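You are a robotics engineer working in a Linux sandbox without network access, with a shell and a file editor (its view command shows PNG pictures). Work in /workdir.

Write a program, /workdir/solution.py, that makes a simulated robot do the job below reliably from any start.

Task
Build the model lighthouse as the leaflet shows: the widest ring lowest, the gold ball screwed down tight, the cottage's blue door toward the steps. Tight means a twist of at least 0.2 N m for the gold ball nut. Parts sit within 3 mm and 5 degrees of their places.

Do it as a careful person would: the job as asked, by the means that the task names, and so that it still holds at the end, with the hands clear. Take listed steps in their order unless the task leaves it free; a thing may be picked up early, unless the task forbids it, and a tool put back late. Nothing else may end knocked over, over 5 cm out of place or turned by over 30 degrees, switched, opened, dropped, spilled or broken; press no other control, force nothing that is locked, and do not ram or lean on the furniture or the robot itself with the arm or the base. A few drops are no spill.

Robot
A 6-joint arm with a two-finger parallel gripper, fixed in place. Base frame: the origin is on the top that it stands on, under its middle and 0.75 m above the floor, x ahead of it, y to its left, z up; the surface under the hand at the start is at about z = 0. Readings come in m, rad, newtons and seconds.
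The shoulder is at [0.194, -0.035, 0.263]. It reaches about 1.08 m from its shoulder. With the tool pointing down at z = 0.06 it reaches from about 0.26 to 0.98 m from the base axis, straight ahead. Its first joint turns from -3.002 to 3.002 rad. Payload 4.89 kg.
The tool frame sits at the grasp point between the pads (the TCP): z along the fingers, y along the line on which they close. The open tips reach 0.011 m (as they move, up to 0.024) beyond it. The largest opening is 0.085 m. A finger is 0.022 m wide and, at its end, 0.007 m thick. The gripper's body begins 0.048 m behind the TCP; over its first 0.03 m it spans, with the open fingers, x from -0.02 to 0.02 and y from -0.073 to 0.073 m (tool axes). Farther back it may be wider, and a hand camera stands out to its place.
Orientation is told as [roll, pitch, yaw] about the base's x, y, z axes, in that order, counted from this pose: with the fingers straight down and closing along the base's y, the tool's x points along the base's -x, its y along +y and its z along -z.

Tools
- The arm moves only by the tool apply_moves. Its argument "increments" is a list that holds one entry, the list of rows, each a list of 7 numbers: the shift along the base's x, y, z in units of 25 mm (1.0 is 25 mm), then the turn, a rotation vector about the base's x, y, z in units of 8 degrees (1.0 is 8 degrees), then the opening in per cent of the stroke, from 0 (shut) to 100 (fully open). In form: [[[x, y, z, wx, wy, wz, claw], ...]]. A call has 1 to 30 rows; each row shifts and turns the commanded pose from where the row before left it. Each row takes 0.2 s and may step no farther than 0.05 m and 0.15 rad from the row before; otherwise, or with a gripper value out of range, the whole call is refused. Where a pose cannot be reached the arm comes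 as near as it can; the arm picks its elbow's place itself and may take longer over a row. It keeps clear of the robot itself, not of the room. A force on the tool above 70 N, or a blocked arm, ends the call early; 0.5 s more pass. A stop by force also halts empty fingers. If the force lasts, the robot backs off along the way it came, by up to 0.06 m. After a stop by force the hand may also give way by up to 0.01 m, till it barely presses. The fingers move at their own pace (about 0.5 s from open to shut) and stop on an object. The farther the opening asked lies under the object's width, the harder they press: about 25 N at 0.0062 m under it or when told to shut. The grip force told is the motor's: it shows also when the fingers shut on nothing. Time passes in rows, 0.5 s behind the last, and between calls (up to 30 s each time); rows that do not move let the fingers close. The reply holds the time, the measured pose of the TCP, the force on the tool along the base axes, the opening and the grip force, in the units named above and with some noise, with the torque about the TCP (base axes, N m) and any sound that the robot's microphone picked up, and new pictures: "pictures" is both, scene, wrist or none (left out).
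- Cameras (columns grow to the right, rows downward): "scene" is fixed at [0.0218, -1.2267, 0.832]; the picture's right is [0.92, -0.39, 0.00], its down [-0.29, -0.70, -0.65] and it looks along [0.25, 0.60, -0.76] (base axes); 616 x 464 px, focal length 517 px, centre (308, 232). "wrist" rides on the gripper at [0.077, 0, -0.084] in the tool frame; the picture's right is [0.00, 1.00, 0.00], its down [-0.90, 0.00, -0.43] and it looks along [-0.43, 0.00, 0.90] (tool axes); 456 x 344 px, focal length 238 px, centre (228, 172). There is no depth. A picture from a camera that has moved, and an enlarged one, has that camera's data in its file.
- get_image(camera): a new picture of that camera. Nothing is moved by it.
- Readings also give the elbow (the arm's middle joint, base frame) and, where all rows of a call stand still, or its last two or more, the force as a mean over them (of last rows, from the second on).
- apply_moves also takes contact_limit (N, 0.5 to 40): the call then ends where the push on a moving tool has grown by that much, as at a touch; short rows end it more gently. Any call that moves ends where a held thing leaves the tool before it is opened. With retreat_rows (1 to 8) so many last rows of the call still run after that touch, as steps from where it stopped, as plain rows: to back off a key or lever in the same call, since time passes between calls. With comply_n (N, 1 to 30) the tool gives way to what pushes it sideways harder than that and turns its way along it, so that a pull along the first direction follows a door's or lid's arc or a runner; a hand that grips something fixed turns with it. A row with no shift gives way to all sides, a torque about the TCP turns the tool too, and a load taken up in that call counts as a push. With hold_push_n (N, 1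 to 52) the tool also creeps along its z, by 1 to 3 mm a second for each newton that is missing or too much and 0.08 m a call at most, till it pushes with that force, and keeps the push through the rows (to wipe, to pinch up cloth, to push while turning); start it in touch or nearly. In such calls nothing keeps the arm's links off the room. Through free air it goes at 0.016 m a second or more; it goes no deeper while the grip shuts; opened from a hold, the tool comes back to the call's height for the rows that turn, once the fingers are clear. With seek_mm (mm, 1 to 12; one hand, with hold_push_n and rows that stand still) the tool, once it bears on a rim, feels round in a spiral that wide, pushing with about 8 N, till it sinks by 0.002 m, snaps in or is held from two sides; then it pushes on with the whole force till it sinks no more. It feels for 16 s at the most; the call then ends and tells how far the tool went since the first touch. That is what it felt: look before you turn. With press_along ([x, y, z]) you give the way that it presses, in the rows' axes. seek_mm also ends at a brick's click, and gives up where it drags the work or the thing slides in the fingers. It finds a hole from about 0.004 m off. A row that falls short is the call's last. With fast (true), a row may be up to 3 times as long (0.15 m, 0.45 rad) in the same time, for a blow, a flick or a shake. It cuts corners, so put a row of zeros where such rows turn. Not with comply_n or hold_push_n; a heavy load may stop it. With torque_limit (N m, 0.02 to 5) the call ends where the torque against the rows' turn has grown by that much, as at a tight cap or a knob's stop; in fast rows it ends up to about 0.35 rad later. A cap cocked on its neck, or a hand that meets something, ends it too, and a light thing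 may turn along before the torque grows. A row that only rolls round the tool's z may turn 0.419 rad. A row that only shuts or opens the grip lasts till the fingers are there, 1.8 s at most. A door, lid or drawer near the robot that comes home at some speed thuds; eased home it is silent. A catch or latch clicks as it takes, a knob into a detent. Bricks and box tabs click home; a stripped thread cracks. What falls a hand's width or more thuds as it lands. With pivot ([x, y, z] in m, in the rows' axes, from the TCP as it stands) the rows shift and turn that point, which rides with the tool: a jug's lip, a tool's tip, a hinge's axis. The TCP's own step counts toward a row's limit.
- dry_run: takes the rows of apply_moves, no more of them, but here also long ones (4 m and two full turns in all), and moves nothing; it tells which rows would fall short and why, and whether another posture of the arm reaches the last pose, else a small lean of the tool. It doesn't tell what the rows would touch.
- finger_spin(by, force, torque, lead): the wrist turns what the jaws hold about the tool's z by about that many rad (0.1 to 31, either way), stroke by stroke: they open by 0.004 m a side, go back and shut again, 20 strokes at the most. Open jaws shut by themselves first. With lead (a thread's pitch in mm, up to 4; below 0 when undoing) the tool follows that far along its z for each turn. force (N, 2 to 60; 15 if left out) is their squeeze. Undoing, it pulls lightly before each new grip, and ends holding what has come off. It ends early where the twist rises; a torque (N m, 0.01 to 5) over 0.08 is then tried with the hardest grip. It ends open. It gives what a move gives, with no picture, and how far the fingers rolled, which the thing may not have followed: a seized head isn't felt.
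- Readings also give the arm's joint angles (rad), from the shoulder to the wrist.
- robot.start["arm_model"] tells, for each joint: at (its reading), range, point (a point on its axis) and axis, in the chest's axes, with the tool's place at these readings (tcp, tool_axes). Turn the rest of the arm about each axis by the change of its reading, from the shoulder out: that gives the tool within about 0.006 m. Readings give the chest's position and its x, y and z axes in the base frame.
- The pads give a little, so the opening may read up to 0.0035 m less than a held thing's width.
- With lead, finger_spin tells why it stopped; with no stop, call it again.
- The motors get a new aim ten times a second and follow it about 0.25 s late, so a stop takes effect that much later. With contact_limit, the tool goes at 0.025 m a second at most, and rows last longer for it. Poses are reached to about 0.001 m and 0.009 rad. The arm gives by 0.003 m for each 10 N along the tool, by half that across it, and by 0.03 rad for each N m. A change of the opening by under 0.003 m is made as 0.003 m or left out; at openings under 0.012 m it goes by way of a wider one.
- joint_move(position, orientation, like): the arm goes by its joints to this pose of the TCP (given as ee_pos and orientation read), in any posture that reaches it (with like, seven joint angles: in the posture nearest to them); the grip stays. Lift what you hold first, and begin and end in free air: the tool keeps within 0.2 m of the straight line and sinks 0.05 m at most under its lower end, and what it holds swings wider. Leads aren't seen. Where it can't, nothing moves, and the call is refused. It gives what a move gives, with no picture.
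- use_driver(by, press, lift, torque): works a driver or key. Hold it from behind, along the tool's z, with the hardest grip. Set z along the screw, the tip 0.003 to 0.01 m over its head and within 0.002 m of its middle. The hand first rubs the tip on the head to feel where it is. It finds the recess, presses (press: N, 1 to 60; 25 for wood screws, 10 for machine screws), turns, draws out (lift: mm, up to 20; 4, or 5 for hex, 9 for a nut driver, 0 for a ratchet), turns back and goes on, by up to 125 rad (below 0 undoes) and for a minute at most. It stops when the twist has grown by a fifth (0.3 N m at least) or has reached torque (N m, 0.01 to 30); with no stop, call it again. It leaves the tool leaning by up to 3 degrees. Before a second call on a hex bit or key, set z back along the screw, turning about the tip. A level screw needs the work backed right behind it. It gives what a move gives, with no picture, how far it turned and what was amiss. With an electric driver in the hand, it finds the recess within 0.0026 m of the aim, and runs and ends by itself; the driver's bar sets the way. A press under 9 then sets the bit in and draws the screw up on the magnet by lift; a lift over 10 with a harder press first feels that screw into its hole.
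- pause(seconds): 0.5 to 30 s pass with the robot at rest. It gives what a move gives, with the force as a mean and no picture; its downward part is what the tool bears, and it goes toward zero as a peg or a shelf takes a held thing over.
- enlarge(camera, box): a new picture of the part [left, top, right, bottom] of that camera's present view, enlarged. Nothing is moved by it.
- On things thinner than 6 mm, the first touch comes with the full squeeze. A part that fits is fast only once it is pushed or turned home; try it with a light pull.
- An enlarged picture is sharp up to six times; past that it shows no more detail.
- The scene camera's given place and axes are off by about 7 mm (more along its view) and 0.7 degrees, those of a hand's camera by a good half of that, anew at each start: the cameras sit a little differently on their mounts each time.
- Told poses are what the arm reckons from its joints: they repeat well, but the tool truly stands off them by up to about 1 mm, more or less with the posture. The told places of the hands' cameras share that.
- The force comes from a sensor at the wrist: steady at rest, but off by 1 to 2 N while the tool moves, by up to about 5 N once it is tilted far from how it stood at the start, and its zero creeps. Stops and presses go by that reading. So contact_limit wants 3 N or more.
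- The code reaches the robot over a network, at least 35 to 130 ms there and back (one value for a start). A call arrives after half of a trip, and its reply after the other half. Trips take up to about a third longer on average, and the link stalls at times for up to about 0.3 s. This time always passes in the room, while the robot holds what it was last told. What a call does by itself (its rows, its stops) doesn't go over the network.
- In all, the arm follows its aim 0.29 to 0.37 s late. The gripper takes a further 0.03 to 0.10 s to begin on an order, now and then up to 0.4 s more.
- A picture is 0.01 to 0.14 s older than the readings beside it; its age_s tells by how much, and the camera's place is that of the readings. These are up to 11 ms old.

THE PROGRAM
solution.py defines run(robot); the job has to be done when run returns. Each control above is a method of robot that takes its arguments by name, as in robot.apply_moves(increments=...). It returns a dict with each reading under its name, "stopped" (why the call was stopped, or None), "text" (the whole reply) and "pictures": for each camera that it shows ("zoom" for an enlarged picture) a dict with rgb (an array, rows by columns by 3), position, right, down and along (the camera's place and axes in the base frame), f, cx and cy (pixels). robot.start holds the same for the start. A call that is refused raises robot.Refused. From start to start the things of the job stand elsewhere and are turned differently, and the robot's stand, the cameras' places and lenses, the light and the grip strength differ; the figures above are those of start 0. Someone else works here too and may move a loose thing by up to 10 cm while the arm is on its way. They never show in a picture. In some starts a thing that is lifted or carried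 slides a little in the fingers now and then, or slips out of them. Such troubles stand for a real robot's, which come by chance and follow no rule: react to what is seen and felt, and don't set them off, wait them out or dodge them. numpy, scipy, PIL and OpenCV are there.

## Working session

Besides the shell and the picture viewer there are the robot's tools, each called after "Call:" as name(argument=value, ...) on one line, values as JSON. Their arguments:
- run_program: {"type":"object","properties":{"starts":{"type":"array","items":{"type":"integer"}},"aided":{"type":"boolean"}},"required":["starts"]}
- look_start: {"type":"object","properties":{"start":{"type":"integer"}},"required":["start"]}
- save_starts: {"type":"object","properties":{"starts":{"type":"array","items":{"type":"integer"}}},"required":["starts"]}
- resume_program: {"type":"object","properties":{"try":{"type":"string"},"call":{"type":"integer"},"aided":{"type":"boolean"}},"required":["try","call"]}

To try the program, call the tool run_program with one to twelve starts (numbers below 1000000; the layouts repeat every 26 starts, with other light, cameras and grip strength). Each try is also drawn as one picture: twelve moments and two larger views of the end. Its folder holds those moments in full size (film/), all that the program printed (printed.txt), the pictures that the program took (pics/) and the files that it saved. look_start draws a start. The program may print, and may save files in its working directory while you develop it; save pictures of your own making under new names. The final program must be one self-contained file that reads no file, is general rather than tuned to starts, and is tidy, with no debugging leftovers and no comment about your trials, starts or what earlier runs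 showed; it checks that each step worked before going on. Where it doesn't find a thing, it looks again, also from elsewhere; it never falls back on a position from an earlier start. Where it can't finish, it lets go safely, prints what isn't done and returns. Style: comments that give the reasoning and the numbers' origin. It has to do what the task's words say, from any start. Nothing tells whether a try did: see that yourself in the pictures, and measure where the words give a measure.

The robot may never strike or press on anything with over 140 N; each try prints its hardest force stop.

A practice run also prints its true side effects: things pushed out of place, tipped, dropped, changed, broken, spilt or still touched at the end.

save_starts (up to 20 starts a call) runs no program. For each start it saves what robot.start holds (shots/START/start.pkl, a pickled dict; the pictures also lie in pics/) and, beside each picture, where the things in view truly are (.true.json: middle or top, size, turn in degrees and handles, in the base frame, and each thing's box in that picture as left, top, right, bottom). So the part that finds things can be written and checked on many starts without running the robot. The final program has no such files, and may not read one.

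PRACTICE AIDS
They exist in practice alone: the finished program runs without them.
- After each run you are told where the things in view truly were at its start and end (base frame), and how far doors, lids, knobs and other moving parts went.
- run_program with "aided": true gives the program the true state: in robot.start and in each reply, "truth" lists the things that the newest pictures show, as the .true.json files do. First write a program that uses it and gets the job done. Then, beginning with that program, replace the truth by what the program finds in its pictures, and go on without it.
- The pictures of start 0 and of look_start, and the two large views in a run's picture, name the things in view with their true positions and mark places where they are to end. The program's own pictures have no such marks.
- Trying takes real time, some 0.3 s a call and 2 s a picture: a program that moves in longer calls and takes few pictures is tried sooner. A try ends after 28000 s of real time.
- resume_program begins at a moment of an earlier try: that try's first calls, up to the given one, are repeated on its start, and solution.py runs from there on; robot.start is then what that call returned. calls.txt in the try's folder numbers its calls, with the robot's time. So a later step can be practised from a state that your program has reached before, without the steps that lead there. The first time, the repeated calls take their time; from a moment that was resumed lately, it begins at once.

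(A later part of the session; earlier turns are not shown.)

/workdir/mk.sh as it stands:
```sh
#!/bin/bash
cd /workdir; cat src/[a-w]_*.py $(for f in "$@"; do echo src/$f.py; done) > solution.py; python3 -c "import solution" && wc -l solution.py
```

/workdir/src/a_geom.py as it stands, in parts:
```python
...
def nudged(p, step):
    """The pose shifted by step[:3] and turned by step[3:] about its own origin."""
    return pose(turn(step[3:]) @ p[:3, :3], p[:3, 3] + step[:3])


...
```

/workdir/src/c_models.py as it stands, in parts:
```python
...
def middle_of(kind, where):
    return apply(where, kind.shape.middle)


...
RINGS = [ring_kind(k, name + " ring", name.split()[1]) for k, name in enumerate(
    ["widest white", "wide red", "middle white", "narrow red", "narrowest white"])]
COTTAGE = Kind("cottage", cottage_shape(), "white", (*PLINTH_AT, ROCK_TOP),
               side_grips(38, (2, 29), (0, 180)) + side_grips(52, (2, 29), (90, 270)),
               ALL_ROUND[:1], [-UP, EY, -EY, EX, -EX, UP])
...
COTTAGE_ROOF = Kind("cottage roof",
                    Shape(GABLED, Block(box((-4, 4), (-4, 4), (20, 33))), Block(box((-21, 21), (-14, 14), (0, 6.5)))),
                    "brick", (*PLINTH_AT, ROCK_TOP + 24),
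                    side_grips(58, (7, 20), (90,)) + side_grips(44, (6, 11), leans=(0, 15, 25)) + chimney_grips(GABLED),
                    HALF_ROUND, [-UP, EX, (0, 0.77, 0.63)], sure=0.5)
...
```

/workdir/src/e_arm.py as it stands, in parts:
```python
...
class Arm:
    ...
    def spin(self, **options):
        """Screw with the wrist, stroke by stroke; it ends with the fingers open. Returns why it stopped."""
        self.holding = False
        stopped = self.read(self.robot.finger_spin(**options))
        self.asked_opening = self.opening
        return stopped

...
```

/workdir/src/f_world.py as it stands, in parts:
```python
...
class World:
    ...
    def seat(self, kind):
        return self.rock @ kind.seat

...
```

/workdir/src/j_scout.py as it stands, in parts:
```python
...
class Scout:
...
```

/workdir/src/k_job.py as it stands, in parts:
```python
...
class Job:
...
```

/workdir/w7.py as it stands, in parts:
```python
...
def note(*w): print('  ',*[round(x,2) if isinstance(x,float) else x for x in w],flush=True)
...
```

```bash
cd /workdir && cat src/b_shape.py src/h_sweep.py
```

```text
# ----------------------------------------------------------------------------
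# Shapes. Each can tell which points lie inside it, which edges a camera would
# see on it, and gives points on its skin for clearance checks.
# ----------------------------------------------------------------------------

class Lathe:
    """A solid of revolution about z. The profile is (radius, height) in mm,
    anticlockwise. Corners blunter than `crease` show only as an outline.
    A corner in a straight run is a painted line. Without `floor` its lower
    end is a mere cut, with no edge."""

    def __init__(self, profile, crease=28 * DEG, step=2.0 * MM, floor=True):
        self.profile = np.array(profile, float) * MM
        self.step, self.floor = step, floor
        ahead = np.roll(self.profile, -1, 0) - self.profile
        self.normal = unit(np.c_[ahead[:, 1], -ahead[:, 0]])
        bend = (self.normal * np.roll(self.normal, 1, 0)).sum(1)
        self.sharp = (bend < np.cos(crease)) | (bend > 0.99999)
        self.low = self.profile.min(0) * [0, 1] - [0, MM]
        self.cell = 0.1 * MM
        size = np.ceil((self.profile.max(0) + MM - self.low) / self.cell).astype(int)
        self.solid = np.zeros(size[::-1], np.uint8)
        cv2.fillPoly(self.solid, [np.round((self.profile - self.low) / self.cell).astype(np.int32)], 1)
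        # Shrunk a little, so that an edge does not hide itself.
        self.solid = cv2.erode(self.solid, np.ones((5, 5), np.uint8))

    def inside(self, points):
        col = np.minimum(np.hypot(points[..., 0], points[..., 1]) / self.cell, self.solid.shape[1] - 1)
        row = np.clip((points[..., 2] - self.low[1]) / self.cell, 0, self.solid.shape[0] - 1)
        return self.solid[row.astype(int), col.astype(int)] > 0

    def edges(self, eye):
        points, tangents = [], []
        rho, toward = max(np.hypot(eye[0], eye[1]), 1e-9), heading(eye)
        for k, (r, z) in enumerate(self.profile):
            if r > 0 and (self.floor or z > self.profile[0, 1]):
                count = max(20, int(2 * np.pi * r / self.step))
                phi = (np.arange(count) + 0.5) * 2 * np.pi / count
                facing = [n[0] * (rho * np.cos(phi - toward) - r) + n[1] * (eye[2] - z) > 0
                          for n in (self.normal[k - 1], self.normal[k])]
                if self.sharp[k]:
                    phi = phi[facing[0] | facing[1]]
                else:
                    phi = phi[facing[0] != facing[1]]
                points.append(np.c_[r * np.cos(phi), r * np.sin(phi), np.full(len(phi), z)])
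                tangents.append(np.c_[-np.sin(phi), np.cos(phi), np.zeros(len(phi))])
            # The two lines at which the view grazes the cone up to the next corner.
            nr, nz = self.normal[k]
            if nr > 0.05:
                graze = (r - nz * (eye[2] - z) / nr) / rho
                if abs(graze) < 1:
                    r1, z1 = self.profile[(k + 1) % len(self.profile)]
                    for side in (-1, 1):
                        out = level(toward + side * np.arccos(graze))
                        a, b = r * out + z * UP, r1 * out + z1 * UP
                        points.append(line_points(a, b, self.step))
                        tangents.append(np.tile(unit(b - a), (len(points[-1]), 1)))
        return np.vstack(points), np.vstack(tangents)

    def skin(self, step):
        out = []
        for a, b in zip(self.profile, np.roll(self.profile, -1, 0)):
            for r, z in np.vstack([a, line_points(a, b, step)[:int(np.linalg.norm(b - a) > step) * 99]]):
                phi = np.linspace(0, 2 * np.pi, max(1, int(2 * np.pi * r / step)), endpoint=False)
                out.append(np.c_[r * np.cos(phi), r * np.sin(phi), np.full(len(phi), z)])
        return np.vstack(out)


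class Block:
    """A convex solid given by its corners (mm). `shown` picks the edges to look for."""

    def __init__(self, corners, step=2.0 * MM, shown=None):
        self.corners = np.array(corners, float) * MM
        hull = ConvexHull(self.corners)
        self.faces = hull.simplices
        self.planes = np.unique(np.round(hull.equations, 6), axis=0)
        points, tangents, sides = [np.zeros((0, 3))], [np.zeros((0, 3))], [np.zeros((0, 2, 4))]
        for i, j in itertools.combinations(range(len(self.faces)), 2):
            shared = np.intersect1d(self.faces[i], self.faces[j])
            if len(shared) == 2 and hull.equations[i, :3] @ hull.equations[j, :3] < 0.97:
                a, b = self.corners[shared]
                if shown is None or shown(a / MM, b / MM):
                    points.append(line_points(a, b, step))
                    tangents.append(np.tile(unit(b - a), (len(points[-1]), 1)))
                    sides.append(np.tile(hull.equations[[i, j]], (len(points[-1]), 1, 1)))
        self.points, self.tangents, self.sides = map(np.concatenate, (points, tangents, sides))

    def inside(self, points):
        return (points @ self.planes[:, :3].T + self.planes[:, 3] < -0.2 * MM).all(-1)

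    def edges(self, eye):
        seen = (self.sides @ np.append(eye, 1) > 0).any(1)
        return self.points[seen], self.tangents[seen]

    def hull(self):
        return Hull.around(self.corners, self.planes[:, :3])

    def skin(self, step):
        out = [self.corners]
        for a, b, c in self.corners[self.faces]:
            n = int(max(np.linalg.norm(b - a), np.linalg.norm(c - a), np.linalg.norm(c - b)) / step) + 1
            i, j = np.nonzero(np.add.outer(np.arange(n + 1), np.arange(n + 1)) <= n)
            out.append(a + np.outer(i / n, b - a) + np.outer(j / n, c - a))
        return np.vstack(out)


class Lines:
    """Edges without a body (mm). With `facing` they show from that side only."""

    def __init__(self, lines, step=2.0 * MM, facing=None):
        lines = np.array(lines, float) * MM
        runs = [line_points(a, b, step) for a, b in lines]
        self.points = np.vstack(runs)
        self.tangents = np.vstack([np.tile(unit(b - a), (len(run), 1)) for (a, b), run in zip(lines, runs)])
        self.facing = facing

    def inside(self, points):
        return np.zeros(points.shape[:-1], bool)

    def edges(self, eye):
        if self.facing is None:
            return self.points, self.tangents
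        seen = unit(eye - self.points) @ self.facing > 0.15
        return self.points[seen], self.tangents[seen]

    def skin(self, step):
        return np.zeros((0, 3))


class Shape:
    """Several solids as one thing."""

    def __init__(self, *solids, grain=3 * MM):
        self.solids = solids
        self.round = all(isinstance(solid, Lathe) for solid in solids)
        points = np.vstack([s.skin(grain) for s in solids])
        self.skin = points[np.unique(np.round(points / grain * 1.3), axis=0, return_index=True)[1]]
        self.outer = points[ConvexHull(points).vertices]
        self.hull = Hull.around(self.outer)
        self.middle = (points.min(0) + points.max(0)) / 2
        self.radius = float(np.linalg.norm(points - self.middle, axis=1).max())

    def hides(self, points, eye, steps=44):
        """Which of the points this thing hides from the eye (all in its own frame)."""
        ray = unit(eye - points)
        offset = points - self.middle
        mid = -(offset * ray).sum(1)
        half = np.sqrt(np.maximum(mid ** 2 - (offset ** 2).sum(1) + self.radius ** 2, 0))
        near = np.maximum(mid - half, 0)
        far = np.minimum(mid + half, np.linalg.norm(eye - points, axis=1))
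        hidden = far > near
        if hidden.any():
            # Steps are short near the point, where thin walls matter most.
            share = np.linspace(0.04, 1, steps) ** 1.5
            along = near[hidden, None] + (far - near)[hidden, None] * share
            probes = points[hidden, None] + along[..., None] * ray[hidden, None]
            hidden[hidden] = np.any([s.inside(probes).any(1) for s in self.solids], axis=0)
        return hidden

    def edges(self, eye, most=None):
        points, tangents = map(np.vstack, zip(*[s.edges(eye) for s in self.solids]))
        if most and len(points) > most:
            some = np.linspace(0, len(points) - 1, most).astype(int)
            points, tangents = points[some], tangents[some]
        seen = ~self.hides(points, eye)
        return points[seen], tangents[seen]


class Hull:
    """A convex stand-in for a thing, for clearances and for what it hides."""

    # 16 directions round the axis at three heights, and the poles: within 2 % on a cylinder.
    SIDES = np.array([np.cos(e) * level(a) + np.sin(e) * UP for a in np.arange(16) * np.pi / 8
                      for e in (-np.pi / 4, 0, np.pi / 4)] + [UP, -UP])

    def __init__(self, normals, limits, middle, radius):
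        self.normals, self.limits, self.middle, self.radius = normals, limits, middle, radius

    @classmethod
    def around(cls, points, sides=SIDES):
        middle = (points.min(0) + points.max(0)) / 2
        return cls(sides, (points @ sides.T).max(0), middle, np.linalg.norm(points - middle, axis=1).max())

    def at(self, where):
        normals = self.normals @ where[:3, :3].T
        return Hull(normals, self.limits + normals @ where[:3, 3], apply(where, self.middle), self.radius)

    def grown(self, by):
        return Hull(self.normals, self.limits + by, self.middle, self.radius + by)

    def distance(self, points):
        return (points @ self.normals.T - self.limits).max(-1)

    def cuts(self, points, eye):
        """Which sight lines from these points to the eye pass through it."""
        room = self.limits - points @ self.normals.T
        rate = (eye - points) @ self.normals.T
        share = room / np.where(np.abs(rate) < 1e-12, 1e-12, rate)
        enters = np.where(rate < 0, share, 0).max(1)
        leaves = np.where(rate >= 0, share, 1).min(1)
        return np.maximum(enters, 0) < np.minimum(leaves, 1)


def box(x, y, z):
    return list(itertools.product(x, y, z))


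def loop(points):
    return [(a, b) for a, b in zip(points, list(points[1:]) + [points[0]])]


# ----------------------------------------------------------------------------
# Finding the large things (rock, boards, leaflet) anywhere on the table
# ----------------------------------------------------------------------------

def paleness(rgb):
    """Blue over red: about 0.25 on the table, 0.45 on a board, and 0.7 to 1 on grey and white."""
    return np.minimum(rgb[..., 2] / np.maximum(rgb[..., 0], 40), 0.75)


def wood_paleness(rgb):
    pale = paleness(rgb)
    return np.where((pale < 0.65) & (rgb[..., 1] > 0.55 * rgb[..., 0]), pale, np.nan)


def printed_paper(rgb):
    """1 where a bright pale sheet bears print. The wall has no print, and the floor is darker."""
    grey = rgb.mean(2)
    paper = (paleness(rgb) > 0.65) & (grey > 0.75 * np.percentile(rgb[..., 0], 90))
    ink = cv2.morphologyEx(grey, cv2.MORPH_BLACKHAT, np.ones((9, 9), np.uint8)) > 0.25 * grey
    sheet = cv2.morphologyEx(paper.astype(np.uint8), cv2.MORPH_CLOSE, np.ones((15, 15), np.uint8))
    return sheet * np.minimum(cv2.blur((ink * sheet).astype(np.float32), (41, 41)) / 0.05, 1)


def rim_pairs(corners, width):
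    """Pairs of points, one just inside and one just outside, round an anticlockwise outline (mm)."""
    pairs = []
    for a, b in loop(np.array(corners) * MM):
        out = unit(np.cross(b - a, UP))
        pairs += [(point - width * out, point + width * out) for point in line_points(a, b, 0.025)]
    return np.array(pairs)


def leaflet_pairs():
    """Along its foot and up both sides, and from its face to the table in front."""
    rise = np.array([191, 0, 266]) / 266
    face = [(z * rise + y * EY, -18 * EX + y * EY) for y in np.linspace(-190, 190, 12) for z in (20, 80)]
    sides = [(z * rise + s * 190 * EY, z * rise + s * 232 * EY) for s in (-1, 1) for z in range(20, 180, 20)]
    return np.array(face + sides) * MM


class Landmark:
    """A large thing, known by how much more of some `measure` it shows than what lies round it."""

    def __init__(self, kind, pairs, measure, contrast, least_edges):
        self.kind, self.pairs, self.measure = kind, pairs, measure
        self.contrast, self.least_edges = contrast, least_edges

    def find(self, views, centre, count):
        """The poses of up to `count` of it. A true one shows 0.7 or more of the full contrast."""
        fits = [self.refit(where, views) for score, where in itertools.islice(self.sweep(views, centre), 3)
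                if score > 0.62]
        if count == 1:
            fits.sort(key=lambda one: -one.score)
        return [one.pose for one in fits if one.score > self.least_edges][:count]

    def sweep(self, views, centre, half=0.65, cell=6 * MM):
        """Try its outline at every place and turn. Yields the best poses, each well apart from the others."""
        margin = int(np.linalg.norm(self.pairs[..., :2], axis=-1).max() / cell) + 2
        count = 2 * int(half / cell) + 1
        steps = (np.arange(count + 2 * margin) - margin - count // 2) * cell
        grid = np.stack(np.broadcast_arrays(centre[0] + steps[:, None], centre[1] + steps, 0), -1)
        images = [self.measure(view.rgb).astype(np.float32) / self.contrast for view in views]

        @functools.lru_cache(None)
        def layer(height):
            total, number = 0, 0
            for view, image in zip(views, images):
                pixels = view.project(grid + height * UP).astype(np.float32)
                value = cv2.remap(image, pixels, None, cv2.INTER_LINEAR)
                seen = view.shows(pixels) & ~np.isnan(value)
                total, number = total + np.where(seen, value, 0), number + seen
            return (np.where(number > 0, total, np.nan) / np.maximum(number, 1)).astype(np.float32)

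        def under(point):
            i, j = np.round(point[:2] / cell).astype(int) + margin
            return layer(round(point[2], 2))[i:i + count, j:j + count]

        turns = np.arange(0, 360 // len(self.kind.alike), 4) * DEG
        scores = np.array([sum(np.nan_to_num(np.clip(under(inner) - under(outer), -1, 1))
                               for inner, outer in self.pairs @ turn(a * UP).T) for a in turns]) / len(self.pairs)
        while scores.max() > 0.2:
            k, i, j = np.unravel_index(scores.argmax(), scores.shape)
            yield float(scores.max()), pose(turn(turns[k] * UP), grid[i + margin, j + margin])
            apart = np.abs(wrap((turns - turns[k]) * len(self.kind.alike))) > 45 * DEG
            scores[~apart, max(i - 10, 0):i + 11, max(j - 10, 0):j + 11] = 0

    def refit(self, where, views):
        """Fit its edges, starting from a few poses round this rough one."""
        middle = apply(where, self.kind.shape.middle)
        starts = [turned_about(where, middle, a * DEG * UP) for a in (0, -4, 4, -9, 9)]
        starts += [shifted(where, 0.018 * side * where[:3, 1]) for side in (-1, 1)]
        return best_fit(fit(self.kind.shape, start, views, 9 * MM, ON_TABLE, 1.5 * MM) for start in starts)


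ROCK_SIGN = Landmark(ROCK, rim_pairs(ROCK_BODY.corners[ROCK_BODY.corners[:, 2] == 0] / MM + 10 * UP, 12 * MM),
                     paleness, 0.35, 0.3)
BOARD_SIGN = Landmark(BOARD, rim_pairs([(-130, -90, 8), (130, -90, 8), (130, 90, 8), (-130, 90, 8)], 10 * MM),
                      wood_paleness, 0.12, 0.0)
LEAFLET_SIGN = Landmark(LEAFLET, leaflet_pairs(), printed_paper, 0.8, 0.3)
```

```bash
cd /workdir && cat > src/y_hook.py <<'E'

import os
_START=int(os.getcwd().split('start')[-1]) if 'start' in os.getcwd() else -1
if _START in (132,):
    _add2=Job.add; _skipped=[]
    def add2(self,kind):
        if kind in (COTTAGE,COTTAGE_ROOF) and kind not in _skipped:
            _skipped.append(kind); self.world.loose.pop(kind); self.scout.last_seen[kind]=middle_of(kind,self.world.seat(kind)); note('HOOK skip',kind); return
        return _add2(self,kind)
    Job.add=add2
if _START in (135,):
    _sight=Scout.sight; _once=[]
    def sight2(self,kind,rot):
        if kind is RINGS[2] and not _once:
            _once.append(1); note('HOOK rock lost'); self.world.rock=nudged(self.world.rock,np.array([0.015,-0.012,0,0,0,0.1])); return False
        return _sight(self,kind,rot)
    Scout.sight=sight2
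if _START in (136,):
    _sd=Job.screw_down; _once=[]
    def sd2(self):
        if not _once:
            _once.append(1); note('HOOK short screwing'); self.arm.spin(by=12,force=20,torque=self.TIGHT,lead=self.PITCH); return
        return _sd(self)
    Job.screw_down=sd2
E
./mk.sh x_note y_dev y_hook; du -sh runs; rm -rf runs/00* runs/01[0-4]*; df -h /workdir | tail -1
```

```text
2385 solution.py
2.8G	runs
/dev/vda        252G  4.0G   78G   5% /
```

Call:
run_program(starts=[56,63,132,135,136,138,139,144,145,146,153,155], aided=true)

```text
start 56: the program ran to its end; ended at 1237 s after 547 calls; force stops 0; side effects: none; picture: runs/021_start56/film.png
truly, at the start (base frame, m): grey model rock middle [0.241, -0.538, 0.112], turned 176.0 degrees; widest white tower ring middle [0.439, -0.19, 0.019], turned -152.0 degrees; wide red tower ring middle [0.159, -0.358, 0.019], turned 100.0 degrees; middle white tower ring middle [0.428, -0.328, 0.021], turned -15.0 degrees; narrow red tower ring middle [0.3, -0.226, 0.021], turned -90.0 degrees; narrowest white tower ring middle [0.215, -0.226, 0.021], turned -90.0 degrees; gallery middle [0.3, -0.314, 0.016], turned -90.0 degrees; yellow lens middle [0.393, -0.832, 0.02], turned 13.0 degrees; lantern glass middle [0.175, -0.864, 0.024], turned -164.0 degrees; round red roof middle [0.269, -0.782, 0.019], turned 174.0 degrees; white cottage middle [0.342, -0.808, 0.023], turned -92.0 degrees; cottage roof middle [0.363, -0.899, 0.025], turned -2.0 degrees; gold ball nut middle [0.475, -0.794, 0.013], turned 104.0 degrees; lighthouse ring board middle [0.3, -0.27, 0.004], turned -90.0 degrees
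truly, at the end (base frame, m): grey model rock middle [0.242, -0.538, 0.112], turned 176.0 degrees; white cottage middle [0.191, -0.551, 0.039], turned 176.0 degrees; cottage roof middle [0.191, -0.552, 0.065], turned -4.0 degrees; lighthouse parts board middle [0.28, -0.853, 0.004], turned -92.0 degrees
truly, parts that move: mosquito heater switch turns from -7 (shut) to 7 (open) degrees: -7 at the start, -7 to -7 on the way, -7 at the end
Trouble with the narrow red ring: it slipped out of the fingers.
Trouble with the gold ball nut: it slipped out of the fingers.
Trouble with the gold ball nut: the fingers met something on their way down.
The lighthouse is built.
END call 547 t 1237.3

start 63: the program ran to its end; ended at 1108 s after 525 calls; force stops 0; side effects: none; picture: runs/021_start63/film.png
truly, at the start (base frame, m): grey model rock middle [0.242, -0.615, 0.112], turned -106.0 degrees; widest white tower ring middle [0.415, -0.266, 0.021], turned 23.0 degrees; wide red tower ring middle [0.194, -0.419, 0.02], turned -166.0 degrees; middle white tower ring middle [0.406, -0.4, 0.021], turned 59.0 degrees; narrow red tower ring middle [0.292, -0.276, 0.021], turned -89.0 degrees; narrowest white tower ring middle [0.207, -0.278, 0.021], turned -89.0 degrees; gallery middle [0.294, -0.364, 0.016], turned -89.0 degrees; yellow lens middle [0.19, -0.876, 0.02], turned 8.0 degrees; lantern glass middle [0.185, -0.948, 0.024], turned 86.0 degrees; round red roof middle [0.303, -0.889, 0.019], turned 20.0 degrees; white cottage middle [0.429, -0.833, 0.021], turned -49.0 degrees; cottage roof middle [0.419, -0.919, 0.025], turned 104.0 degrees; gold ball nut middle [0.143, -0.768, 0.013], turned 37.0 degrees
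truly, at the end (base frame, m): grey model rock middle [0.243, -0.614, 0.112], turned -106.0 degrees; widest white tower ring middle [0.272, -0.577, 0.037], turned -2.0 degrees; wide red tower ring middle [0.272, -0.577, 0.063], turned -150.0 degrees; middle white tower ring middle [0.272, -0.577, 0.089], turned 47.0 degrees; narrow red tower ring middle [0.271, -0.576, 0.115], turned -100.0 degrees; gallery middle [0.272, -0.577, 0.162], turned -93.0 degrees; lantern glass middle [0.272, -0.578, 0.175], turned 97.0 degrees; round red roof middle [0.272, -0.577, 0.201], turned -48.0 degrees; white cottage middle [0.245, -0.667, 0.039], turned -106.0 degrees; cottage roof middle [0.245, -0.666, 0.065], turned -106.0 degrees; gold ball nut middle [0.272, -0.576, 0.223], turned -60.0 degrees; lighthouse leaflet middle [0.57, -0.835, 0.133], turned -90.0 degrees; lighthouse parts board middle [0.3, -0.91, 0.004], turned -90.0 degrees
truly, parts that move: mosquito heater switch turns from -7 (shut) to 7 (open) degrees: -7 at the start, -7 to -7 on the way, -7 at the end
Trouble with the lantern glass: it has been moved.
Trouble with the round roof: it did not go down onto its seat.
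Trouble with the round roof: something is in the way of setting it down.
The lighthouse is built.
END call 525 t 1108.4

start 132: the program ran to its end; ended at 1137 s after 518 calls; force stops 0; side effects: none; picture: runs/021_start132/film.png
truly, at the start (base frame, m): grey model rock middle [0.269, -0.598, 0.112], turned 103.0 degrees; widest white tower ring middle [0.423, -0.23, 0.021], turned 71.0 degrees; wide red tower ring middle [0.215, -0.314, 0.021], turned -90.0 degrees; middle white tower ring middle [0.396, -0.338, 0.021], turned -89.0 degrees; narrow red tower ring middle [0.3, -0.226, 0.021], turned -90.0 degrees; narrowest white tower ring middle [0.234, -0.23, 0.021], turned 138.0 degrees; gallery middle [0.3, -0.314, 0.016], turned -90.0 degrees; yellow lens middle [0.231, -0.85, 0.02], turned 5.0 degrees; lantern glass middle [0.21, -0.9, 0.024], turned -90.0 degrees; round red roof middle [0.306, -0.792, 0.019], turned 11.0 degrees; white cottage middle [0.411, -0.833, 0.023], turned 53.0 degrees; cottage roof middle [0.176, -0.833, 0.025], turned 8.0 degrees; gold ball nut middle [0.29, -0.862, 0.02], turned -137.0 degrees; lighthouse ring board middle [0.3, -0.27, 0.004], turned -90.0 degrees; mosquito heater switch middle [0.51, -0.51, 0.025], turned to -7.0 degrees (shut -7.0, open 7.0)
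truly, at the end (base frame, m): grey model rock middle [0.268, -0.6, 0.112], turned 103.0 degrees; widest white tower ring middle [0.262, -0.646, 0.037], turned 28.0 degrees; wide red tower ring middle [0.262, -0.647, 0.063], turned -118.0 degrees; middle white tower ring middle [0.262, -0.647, 0.089], turned -106.0 degrees; narrow red tower ring middle [0.262, -0.647, 0.115], turned -93.0 degrees; narrowest white tower ring middle [0.261, -0.646, 0.141], turned 145.0 degrees; gallery middle [0.262, -0.647, 0.162], turned -99.0 degrees; yellow lens middle [0.262, -0.647, 0.175], turned 22.0 degrees; lantern glass middle [0.262, -0.648, 0.175], turned -71.0 degrees; round red roof middle [0.262, -0.647, 0.201], turned 21.0 degrees; white cottage middle [0.24, -0.555, 0.039], turned 103.0 degrees; cottage roof middle [0.24, -0.556, 0.065], turned 103.0 degrees; gold ball nut middle [0.262, -0.647, 0.223], turned -138.0 degrees; lighthouse ring board middle [0.3, -0.27, 0.004], turned -90.0 degrees; mosquito heater switch middle [0.51, -0.51, 0.025], turned to -7.0 degrees (shut -7.0, open 7.0)
truly, parts that move: mosquito heater switch turns from -7 (shut) to 7 (open) degrees: -7 at the start, -7 to -7 on the way, -7 at the end
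The cottage roof has left its place.
The cottage has left its place.
The lighthouse is built.
END call 518 t 1137.1

start 135: the program ran to its end; ended at 1106 s after 517 calls; force stops 0; side effects: none; picture: runs/021_start135/film.png
truly, at the start (base frame, m): grey model rock middle [0.628, -0.264, 0.112], turned 98.0 degrees; widest white tower ring middle [0.52, 0.106, 0.019], turned 114.0 degrees; wide red tower ring middle [0.379, -0.124, 0.021], turned -52.0 degrees; middle white tower ring middle [0.565, -0.008, 0.021], turned -66.0 degrees; narrow red tower ring middle [0.405, -0.011, 0.021], turned 58.0 degrees; narrowest white tower ring middle [0.347, -0.043, 0.021], turned -45.0 degrees; gallery middle [0.488, -0.058, 0.016], turned 128.0 degrees; yellow lens middle [0.848, -0.427, 0.02], turned -43.0 degrees; lantern glass middle [0.762, -0.514, 0.024], turned -150.0 degrees; round red roof middle [0.885, -0.342, 0.019], turned 177.0 degrees; white cottage middle [0.698, -0.459, 0.022], turned 23.0 degrees; cottage roof middle [0.938, -0.398, 0.025], turned 42.0 degrees; gold ball nut middle [0.823, -0.393, 0.02], turned -136.0 degrees; desk fan plug middle [0.607, 0.366, 0.15], turned -45.0 degrees; mosquito mat heater plug middle [0.769, 0.204, 0.15], turned -45.0 degrees; desk fan cord middle [0.522, 0.386, 0.024]
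truly, at the end (base frame, m): grey model rock middle [0.626, -0.266, 0.112], turned 97.0 degrees; widest white tower ring middle [0.615, -0.312, 0.037], turned 44.0 degrees; wide red tower ring middle [0.613, -0.312, 0.063], turned -68.0 degrees; middle white tower ring middle [0.614, -0.311, 0.089], turned -86.0 degrees; narrow red tower ring middle [0.614, -0.311, 0.115], turned 58.0 degrees; narrowest white tower ring middle [0.614, -0.311, 0.141], turned -45.0 degrees; gallery middle [0.615, -0.312, 0.162], turned 112.0 degrees; yellow lens middle [0.614, -0.311, 0.175], turned -37.0 degrees; lantern glass middle [0.615, -0.313, 0.175], turned -140.0 degrees; round red roof middle [0.614, -0.312, 0.201], turned 177.0 degrees; white cottage middle [0.603, -0.219, 0.039], turned 97.0 degrees; cottage roof middle [0.603, -0.219, 0.065], turned 97.0 degrees; gold ball nut middle [0.614, -0.312, 0.223], turned -146.0 degrees; lighthouse ring board middle [0.438, -0.014, 0.004], turned -45.0 degrees; mosquito heater switch middle [0.757, -0.035, 0.025], turned to -7.0 degrees (shut -7.0, open 7.0); mosquito mat heater middle [0.797, -0.009, 0.028], turned -45.0 degrees
truly, parts that move: mosquito heater switch turns from -7 (shut) to 7 (open) degrees: -7 at the start, -7 to -7 on the way, -7 at the end
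Trouble with the middle white ring: the rock was not where it had been.
Trouble with the middle white ring: something is in the way of setting it down.
Trouble with the narrow red ring: it has been moved.
The lighthouse is built.
END call 517 t 1105.8

start 136: the program ran to its end; ended at 1013 s after 471 calls; force stops 0; side effects: none; picture: runs/021_start136/film.png
truly, at the start (base frame, m): grey model rock middle [0.186, -0.595, 0.112], turned -103.0 degrees; widest white tower ring middle [0.424, -0.224, 0.021], turned -7.0 degrees; wide red tower ring middle [0.174, -0.372, 0.019], turned -130.0 degrees; middle white tower ring middle [0.385, -0.314, 0.021], turned -90.0 degrees; narrow red tower ring middle [0.3, -0.226, 0.021], turned -90.0 degrees; narrowest white tower ring middle [0.228, -0.225, 0.021], turned -45.0 degrees; gallery middle [0.3, -0.314, 0.016], turned -90.0 degrees; yellow lens middle [0.245, -0.835, 0.02], turned 8.0 degrees; lantern glass middle [0.24, -0.894, 0.024], turned -80.0 degrees; round red roof middle [0.295, -0.815, 0.019], turned -90.0 degrees; white cottage middle [0.418, -0.812, 0.023], turned -174.0 degrees; cottage roof middle [0.385, -0.902, 0.025], turned 0.0 degrees; gold ball nut middle [0.302, -0.867, 0.02], turned 179.0 degrees; mosquito heater switch middle [0.51, -0.51, 0.025], turned to -7.0 degrees (shut -7.0, open 7.0); lighthouse ring board middle [0.3, -0.27, 0.004], turned -90.0 degrees; mosquito mat heater middle [0.558, -0.52, 0.028], turned -90.0 degrees
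truly, at the end (base frame, m): grey model rock middle [0.187, -0.594, 0.112], turned -103.0 degrees; middle white tower ring middle [0.214, -0.556, 0.089], turned -119.0 degrees; gallery middle [0.214, -0.556, 0.162], turned -104.0 degrees; round red roof middle [0.213, -0.555, 0.201], turned -90.0 degrees; white cottage middle [0.192, -0.646, 0.039], turned -104.0 degrees; cottage roof middle [0.193, -0.646, 0.065], turned 76.0 degrees; gold ball nut middle [0.214, -0.555, 0.223], turned 162.0 degrees; lighthouse parts board middle [0.3, -0.86, 0.004], turned -90.0 degrees
truly, parts that move: mosquito heater switch turns from -7 (shut) to 7 (open) degrees: -7 at the start, -7 to -7 on the way, -7 at the end
The lighthouse is built.
END call 471 t 1012.9

start 138: the program ran to its end; ended at 1151 s after 562 calls; force stops 0; side effects: none; picture: runs/021_start138/film.png
truly, at the start (base frame, m): grey model rock middle [0.096, -0.641, 0.112], turned -30.0 degrees; widest white tower ring middle [0.299, -0.223, 0.021], turned -150.0 degrees; wide red tower ring middle [0.098, -0.405, 0.021], turned 134.0 degrees; middle white tower ring middle [0.294, -0.385, 0.021], turned 7.0 degrees; narrow red tower ring middle [0.191, -0.271, 0.021], turned -85.0 degrees; narrowest white tower ring middle [0.12, -0.287, 0.021], turned 163.0 degrees; gallery middle [0.199, -0.358, 0.016], turned -85.0 degrees; yellow lens middle [0.216, -0.815, 0.02], turned 169.0 degrees; lantern glass middle [0.097, -0.882, 0.024], turned 172.0 degrees; round red roof middle [0.17, -0.927, 0.019], turned -97.0 degrees; white cottage middle [0.272, -0.826, 0.023], turned 149.0 degrees; cottage roof middle [0.271, -0.927, 0.025], turned 5.0 degrees; gold ball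 nut middle [0.067, -0.823, 0.02], turned 111.0 degrees; mosquito mat heater plug middle [0.588, -0.4, 0.15], turned -90.0 degrees; desk fan plug middle [0.588, -0.17, 0.15], turned -90.0 degrees; mosquito mat heater cord middle [0.546, -0.45, 0.027]
truly, at the end (base frame, m): grey model rock middle [0.091, -0.629, 0.112], turned -34.0 degrees; widest white tower ring middle [0.063, -0.591, 0.037], turned 69.0 degrees; wide red tower ring middle [0.063, -0.591, 0.063], turned 141.0 degrees; middle white tower ring middle [0.063, -0.591, 0.089], turned -29.0 degrees; narrow red tower ring middle [0.063, -0.59, 0.115], turned -99.0 degrees; narrowest white tower ring middle [0.063, -0.591, 0.141], turned 147.0 degrees; gallery middle [0.063, -0.591, 0.162], turned -110.0 degrees; yellow lens middle [0.062, -0.59, 0.175], turned 157.0 degrees; lantern glass middle [0.063, -0.592, 0.175], turned 165.0 degrees; round red roof middle [0.062, -0.59, 0.201], turned -94.0 degrees; white cottage middle [0.141, -0.642, 0.039], turned -34.0 degrees; cottage roof middle [0.14, -0.643, 0.065], turned -34.0 degrees; gold ball nut middle [0.063, -0.59, 0.223], turned 87.0 degrees; mosquito heater switch middle [0.41, -0.56, 0.025], turned to -7.0 degrees (shut -7.0, open 7.0); lighthouse parts board middle [0.183, -0.893, 0.004], turned -85.0 degrees; lighthouse leaflet middle [0.473, -0.839, 0.133], turned -90.0 degrees
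truly, parts that move: mosquito heater switch turns from -7 (shut) to 7 (open) degrees: -7 at the start, -7 to -7 on the way, -7 at the end
Trouble with the round roof: it did not go down onto its seat.
Trouble with the round roof: something is in the way of setting it down.
Trouble with the round roof: something is in the way of setting it down.
Trouble with the round roof: something is in the way of setting it down.
Trouble with the round roof: something is in the way of setting it down.
Trouble with the round roof: the rock was not where it had been.
The lighthouse is built.
END call 562 t 1151.1

start 139: the program ran to its end; ended at 981 s after 447 calls; force stops 0; side effects: none; picture: runs/021_start139/film.png
truly, at the start (base frame, m): grey model rock middle [0.231, -0.541, 0.112], turned -14.0 degrees; widest white tower ring middle [0.417, -0.217, 0.021], turned 60.0 degrees; wide red tower ring middle [0.22, -0.372, 0.019], turned -1.0 degrees; middle white tower ring middle [0.385, -0.314, 0.021], turned -90.0 degrees; narrow red tower ring middle [0.3, -0.226, 0.021], turned -90.0 degrees; narrowest white tower ring middle [0.172, -0.241, 0.021], turned -120.0 degrees; gallery middle [0.3, -0.314, 0.016], turned -90.0 degrees; yellow lens middle [0.183, -0.838, 0.02], turned -170.0 degrees; lantern glass middle [0.233, -0.89, 0.024], turned 147.0 degrees; round red roof middle [0.371, -0.838, 0.019], turned 104.0 degrees; white cottage middle [0.42, -0.758, 0.02], turned -106.0 degrees; cottage roof middle [0.385, -0.902, 0.025], turned 0.0 degrees; gold ball nut middle [0.182, -0.773, 0.02], turned 34.0 degrees
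truly, at the end (base frame, m): grey model rock middle [0.23, -0.54, 0.112], turned -14.0 degrees; widest white tower ring middle [0.191, -0.514, 0.037], turned 18.0 degrees; wide red tower ring middle [0.191, -0.513, 0.063], turned 4.0 degrees; middle white tower ring middle [0.191, -0.513, 0.089], turned -120.0 degrees; narrow red tower ring middle [0.191, -0.513, 0.115], turned -105.0 degrees; narrowest white tower ring middle [0.191, -0.513, 0.141], turned -113.0 degrees; gallery middle [0.191, -0.514, 0.162], turned -109.0 degrees; yellow lens middle [0.191, -0.514, 0.175], turned -158.0 degrees; lantern glass middle [0.191, -0.514, 0.175], turned 153.0 degrees; round red roof middle [0.191, -0.514, 0.201], turned 101.0 degrees; white cottage middle [0.282, -0.537, 0.039], turned -14.0 degrees; cottage roof middle [0.281, -0.537, 0.065], turned -14.0 degrees; gold ball nut middle [0.191, -0.513, 0.223], turned 30.0 degrees; lighthouse leaflet middle [0.571, -0.791, 0.133], turned -90.0 degrees; lighthouse parts board middle [0.3, -0.86, 0.004], turned -90.0 degrees; lighthouse ring board middle [0.3, -0.27, 0.004], turned -90.0 degrees
truly, parts that move: mosquito heater switch turns from -7 (shut) to 7 (open) degrees: -7 at the start, -7 to -7 on the way, -7 at the end; desk fan speed dial turns from 0 (shut) to 120 (open) degrees: 0 at the start, 0 to 0 on the way, 0 at the end
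The lighthouse is built.
END call 447 t 980.5

start 144: the program ran to its end; ended at 985 s after 458 calls; force stops 0; side effects: none; picture: runs/021_start144/film.png
truly, at the start (base frame, m): grey model rock middle [0.222, -0.578, 0.112], turned -132.0 degrees; widest white tower ring middle [0.386, -0.217, 0.021], turned -22.0 degrees; wide red tower ring middle [0.196, -0.329, 0.021], turned -93.0 degrees; middle white tower ring middle [0.418, -0.368, 0.019], turned 40.0 degrees; narrow red tower ring middle [0.285, -0.245, 0.021], turned -93.0 degrees; narrowest white tower ring middle [0.2, -0.241, 0.021], turned -93.0 degrees; gallery middle [0.281, -0.333, 0.016], turned -93.0 degrees; yellow lens middle [0.241, -0.773, 0.02], turned -94.0 degrees; lantern glass middle [0.179, -0.846, 0.024], turned 111.0 degrees; round red roof middle [0.295, -0.868, 0.019], turned -88.0 degrees; white cottage middle [0.4, -0.76, 0.021], turned -120.0 degrees; cottage roof middle [0.385, -0.902, 0.025], turned 0.0 degrees; gold ball nut middle [0.387, -0.831, 0.02], turned -120.0 degrees; lighthouse parts board middle [0.3, -0.86, 0.004], turned -90.0 degrees; lighthouse ring board middle [0.283, -0.289, 0.004], turned -93.0 degrees
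truly, at the end (base frame, m): grey model rock middle [0.235, -0.574, 0.112], turned -131.0 degrees; widest white tower ring middle [0.277, -0.552, 0.037], turned 12.0 degrees; wide red tower ring middle [0.277, -0.552, 0.063], turned -96.0 degrees; middle white tower ring middle [0.277, -0.552, 0.089], turned -1.0 degrees; narrow red tower ring middle [0.276, -0.552, 0.115], turned -103.0 degrees; gallery middle [0.277, -0.552, 0.162], turned -108.0 degrees; lantern glass middle [0.277, -0.553, 0.175], turned 121.0 degrees; round red roof middle [0.277, -0.551, 0.201], turned -86.0 degrees; white cottage middle [0.215, -0.622, 0.039], turned -131.0 degrees; cottage roof middle [0.215, -0.622, 0.065], turned 49.0 degrees; gold ball nut middle [0.277, -0.552, 0.223], turned -143.0 degrees; lighthouse parts board middle [0.3, -0.86, 0.004], turned -90.0 degrees; lighthouse leaflet middle [0.57, -0.785, 0.133], turned -90.0 degrees
truly, parts that move: mosquito heater switch turns from -7 (shut) to 7 (open) degrees: -7 at the start, -7 to -7 on the way, -7 at the end; desk fan speed dial turns from 0 (shut) to 120 (open) degrees: 0 at the start, 0 to 0 on the way, 0 at the end
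The lighthouse is built.
END call 458 t 984.9

start 145: the program ran to its end; ended at 1065 s after 478 calls; force stops 0; side effects: none; picture: runs/021_start145/film.png
truly, at the start (base frame, m): grey model rock middle [0.244, -0.642, 0.112], turned -39.0 degrees; widest white tower ring middle [0.401, -0.228, 0.021], turned 133.0 degrees; wide red tower ring middle [0.168, -0.382, 0.021], turned -133.0 degrees; middle white tower ring middle [0.392, -0.414, 0.019], turned -146.0 degrees; narrow red tower ring middle [0.291, -0.276, 0.021], turned -88.0 degrees; narrowest white tower ring middle [0.206, -0.278, 0.021], turned -88.0 degrees; gallery middle [0.294, -0.364, 0.016], turned -88.0 degrees; yellow lens middle [0.321, -0.906, 0.02], turned 155.0 degrees; lantern glass middle [0.228, -0.902, 0.024], turned -10.0 degrees; round red roof middle [0.287, -0.837, 0.019], turned -90.0 degrees; white cottage middle [0.388, -0.818, 0.023], turned 90.0 degrees; cottage roof middle [0.377, -0.924, 0.025], turned 0.0 degrees; gold ball nut middle [0.171, -0.886, 0.02], turned -160.0 degrees; lighthouse parts board middle [0.292, -0.882, 0.004], turned -90.0 degrees
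truly, at the end (base frame, m): grey model rock middle [0.241, -0.634, 0.112], turned -40.0 degrees; white cottage middle [0.289, -0.653, 0.039], turned -40.0 degrees; cottage roof middle [0.289, -0.653, 0.065], turned -40.0 degrees; lighthouse parts board middle [0.292, -0.882, 0.004], turned -90.0 degrees; lighthouse leaflet middle [0.57, -0.835, 0.133], turned -90.0 degrees; mosquito heater switch middle [0.51, -0.56, 0.025], turned to -7.0 degrees (shut -7.0, open 7.0)
truly, parts that move: mosquito heater switch turns from -7 (shut) to 7 (open) degrees: -7 at the start, -7 to -7 on the way, -7 at the end
The lighthouse is built.
END call 478 t 1065.4

start 146: the program ran to its end; ended at 961 s after 465 calls; force stops 0; side effects: none; picture: runs/021_start146/film.png
truly, at the start (base frame, m): grey model rock middle [0.237, -0.639, 0.112], turned -58.0 degrees; widest white tower ring middle [0.42, -0.242, 0.02], turned 53.0 degrees; wide red tower ring middle [0.157, -0.417, 0.019], turned 100.0 degrees; middle white tower ring middle [0.384, -0.38, 0.021], turned -90.0 degrees; narrow red tower ring middle [0.299, -0.292, 0.021], turned -90.0 degrees; narrowest white tower ring middle [0.198, -0.342, 0.021], turned -131.0 degrees; gallery middle [0.299, -0.38, 0.016], turned -90.0 degrees; yellow lens middle [0.217, -0.821, 0.02], turned -123.0 degrees; lantern glass middle [0.239, -0.925, 0.024], turned -94.0 degrees; round red roof middle [0.309, -0.845, 0.019], turned 116.0 degrees; white cottage middle [0.382, -0.841, 0.023], turned 1.0 degrees; cottage roof middle [0.424, -0.914, 0.025], turned 103.0 degrees; gold ball nut middle [0.168, -0.833, 0.02], turned -150.0 degrees; lighthouse ring board middle [0.299, -0.336, 0.004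], turned -90.0 degrees; mosquito heater switch middle [0.51, -0.56, 0.025], turned to -7.0 degrees (shut -7.0, open 7.0); mosquito mat heater middle [0.558, -0.57, 0.028], turned -90.0 degrees
truly, at the end (base frame, m): grey model rock middle [0.237, -0.632, 0.112], turned -54.0 degrees; widest white tower ring middle [0.225, -0.587, 0.037], turned 4.0 degrees; wide red tower ring middle [0.225, -0.587, 0.063], turned 115.0 degrees; middle white tower ring middle [0.225, -0.587, 0.089], turned -110.0 degrees; narrow red tower ring middle [0.225, -0.587, 0.115], turned -109.0 degrees; narrowest white tower ring middle [0.225, -0.587, 0.141], turned -134.0 degrees; gallery middle [0.225, -0.587, 0.162], turned -103.0 degrees; yellow lens middle [0.225, -0.587, 0.175], turned -110.0 degrees; lantern glass middle [0.225, -0.588, 0.175], turned -77.0 degrees; round red roof middle [0.225, -0.586, 0.201], turned 119.0 degrees; white cottage middle [0.279, -0.663, 0.039], turned -55.0 degrees; cottage roof middle [0.279, -0.662, 0.065], turned -54.0 degrees; gold ball nut middle [0.225, -0.586, 0.223], turned -156.0 degrees; lighthouse parts board middle [0.298, -0.89, 0.004], turned -89.0 degrees; lighthouse leaflet middle [0.57, -0.835, 0.133], turned -90.0 degrees; mosquito heater switch middle [0.51, -0.56, 0.025], turned to -7.0 degrees (shut -7.0, open 7.0)
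truly, parts that move: mosquito heater switch turns from -7 (shut) to 7 (open) degrees: -7 at the start, -7 to -7 on the way, -7 at the end
Trouble with the widest white ring: the fingers missed it.
The lighthouse is built.
END call 465 t 960.7

start 153: the program ran to its end; ended at 981 s after 460 calls; force stops 0; side effects: none; picture: runs/021_start153/film.png
truly, at the start (base frame, m): grey model rock middle [0.25, -0.653, 0.112], turned -110.0 degrees; widest white tower ring middle [0.398, -0.236, 0.021], turned -125.0 degrees; wide red tower ring middle [0.185, -0.347, 0.021], turned 14.0 degrees; middle white tower ring middle [0.408, -0.391, 0.021], turned 50.0 degrees; narrow red tower ring middle [0.3, -0.276, 0.021], turned -90.0 degrees; narrowest white tower ring middle [0.198, -0.277, 0.021], turned 2.0 degrees; gallery middle [0.3, -0.364, 0.016], turned -90.0 degrees; yellow lens middle [0.217, -0.893, 0.02], turned -160.0 degrees; lantern glass middle [0.218, -0.947, 0.024], turned -87.0 degrees; round red roof middle [0.298, -0.857, 0.019], turned -87.0 degrees; white cottage middle [0.421, -0.826, 0.023], turned -4.0 degrees; cottage roof middle [0.398, -0.921, 0.025], turned 9.0 degrees; gold ball nut middle [0.189, -0.851, 0.02], turned -149.0 degrees
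truly, at the end (base frame, m): grey model rock middle [0.256, -0.645, 0.112], turned -107.0 degrees; widest white tower ring middle [0.285, -0.609, 0.037], turned 165.0 degrees; wide red tower ring middle [0.285, -0.608, 0.063], turned 53.0 degrees; middle white tower ring middle [0.284, -0.608, 0.089], turned 34.0 degrees; narrow red tower ring middle [0.284, -0.608, 0.115], turned -97.0 degrees; gallery middle [0.285, -0.608, 0.162], turned -92.0 degrees; lantern glass middle [0.285, -0.609, 0.175], turned -88.0 degrees; round red roof middle [0.285, -0.608, 0.201], turned -74.0 degrees; white cottage middle [0.257, -0.697, 0.039], turned -107.0 degrees; cottage roof middle [0.258, -0.698, 0.065], turned 72.0 degrees; gold ball nut middle [0.285, -0.608, 0.223], turned -142.0 degrees; lighthouse leaflet middle [0.57, -0.835, 0.133], turned -90.0 degrees; lighthouse parts board middle [0.305, -0.902, 0.004], turned -87.0 degrees; mosquito heater switch middle [0.51, -0.56, 0.025], turned to -7.0 degrees (shut -7.0, open 7.0); mosquito mat heater middle [0.558, -0.57, 0.028], turned -90.0 degrees
truly, parts that move: mosquito heater switch turns from -7 (shut) to 7 (open) degrees: -7 at the start, -7 to -7 on the way, -7 at the end
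The lighthouse is built.
END call 460 t 980.7

start 155: the program ran to its end; ended at 2504 s after 1323 calls; force stops 0; side effects: none; picture: runs/021_start155/film.png
truly, at the start (base frame, m): grey model rock middle [0.18, -0.561, 0.112], turned 71.0 degrees; widest white tower ring middle [0.397, -0.213, 0.021], turned -119.0 degrees; wide red tower ring middle [0.167, -0.344, 0.021], turned 179.0 degrees; middle white tower ring middle [0.38, -0.348, 0.021], turned 136.0 degrees; narrow red tower ring middle [0.304, -0.239, 0.021], turned 26.0 degrees; narrowest white tower ring middle [0.195, -0.233, 0.021], turned -90.0 degrees; gallery middle [0.283, -0.363, 0.016], turned 119.0 degrees; yellow lens middle [0.236, -0.765, 0.02], turned -73.0 degrees; lantern glass middle [0.223, -0.884, 0.024], turned -86.0 degrees; round red roof middle [0.301, -0.792, 0.019], turned -86.0 degrees; white cottage middle [0.391, -0.784, 0.023], turned 4.0 degrees; cottage roof middle [0.397, -0.872, 0.025], turned 4.0 degrees; gold ball nut middle [0.271, -0.853, 0.02], turned -73.0 degrees; lighthouse ring board middle [0.281, -0.276, 0.004], turned -90.0 degrees; mosquito heater switch middle [0.51, -0.51, 0.025], turned to -7.0 degrees (shut -7.0, open 7.0); mosquito mat heater plug middle [0.688, -0.35, 0.15], turned -90.0 degrees
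truly, at the end (base frame, m): grey model rock middle [0.179, -0.563, 0.112], turned 72.0 degrees; widest white tower ring middle [0.149, -0.601, 0.037], turned -135.0 degrees; wide red tower ring middle [0.149, -0.6, 0.063], turned -157.0 degrees; middle white tower ring middle [0.15, -0.601, 0.089], turned 106.0 degrees; gallery middle [0.149, -0.601, 0.162], turned 117.0 degrees; round red roof middle [0.15, -0.601, 0.202], turned -91.0 degrees; cottage roof middle [0.178, -0.511, 0.065], turned 74.0 degrees; gold ball nut middle [0.16, -0.55, 0.036], turned -139.0 degrees; lighthouse leaflet middle [0.57, -0.785, 0.133], turned -90.0 degrees; lighthouse parts board middle [0.309, -0.837, 0.004], turned -86.0 degrees
truly, parts that move: mosquito heater switch turns from -7 (shut) to 7 (open) degrees: -7 at the start, -7 to -7 on the way, -7 at the end; desk fan speed dial turns from 0 (shut) to 120 (open) degrees: 0 at the start, 0 to 0 on the way, 0 at the end; desk fan vanes turns from 0 (shut) to 180 (open) degrees: 0 at the start, 0 to 0 on the way, 0 at the end
Trouble with the gold ball nut: not to be found: gold ball nut.
Trouble with the gold ball nut: it has been moved.
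Trouble with the gold ball nut: not to be found: gold ball nut.
Stopped: the gold ball nut could not be fitted. Not fitted: gold ball nut
END call 1323 t 2504.4
```

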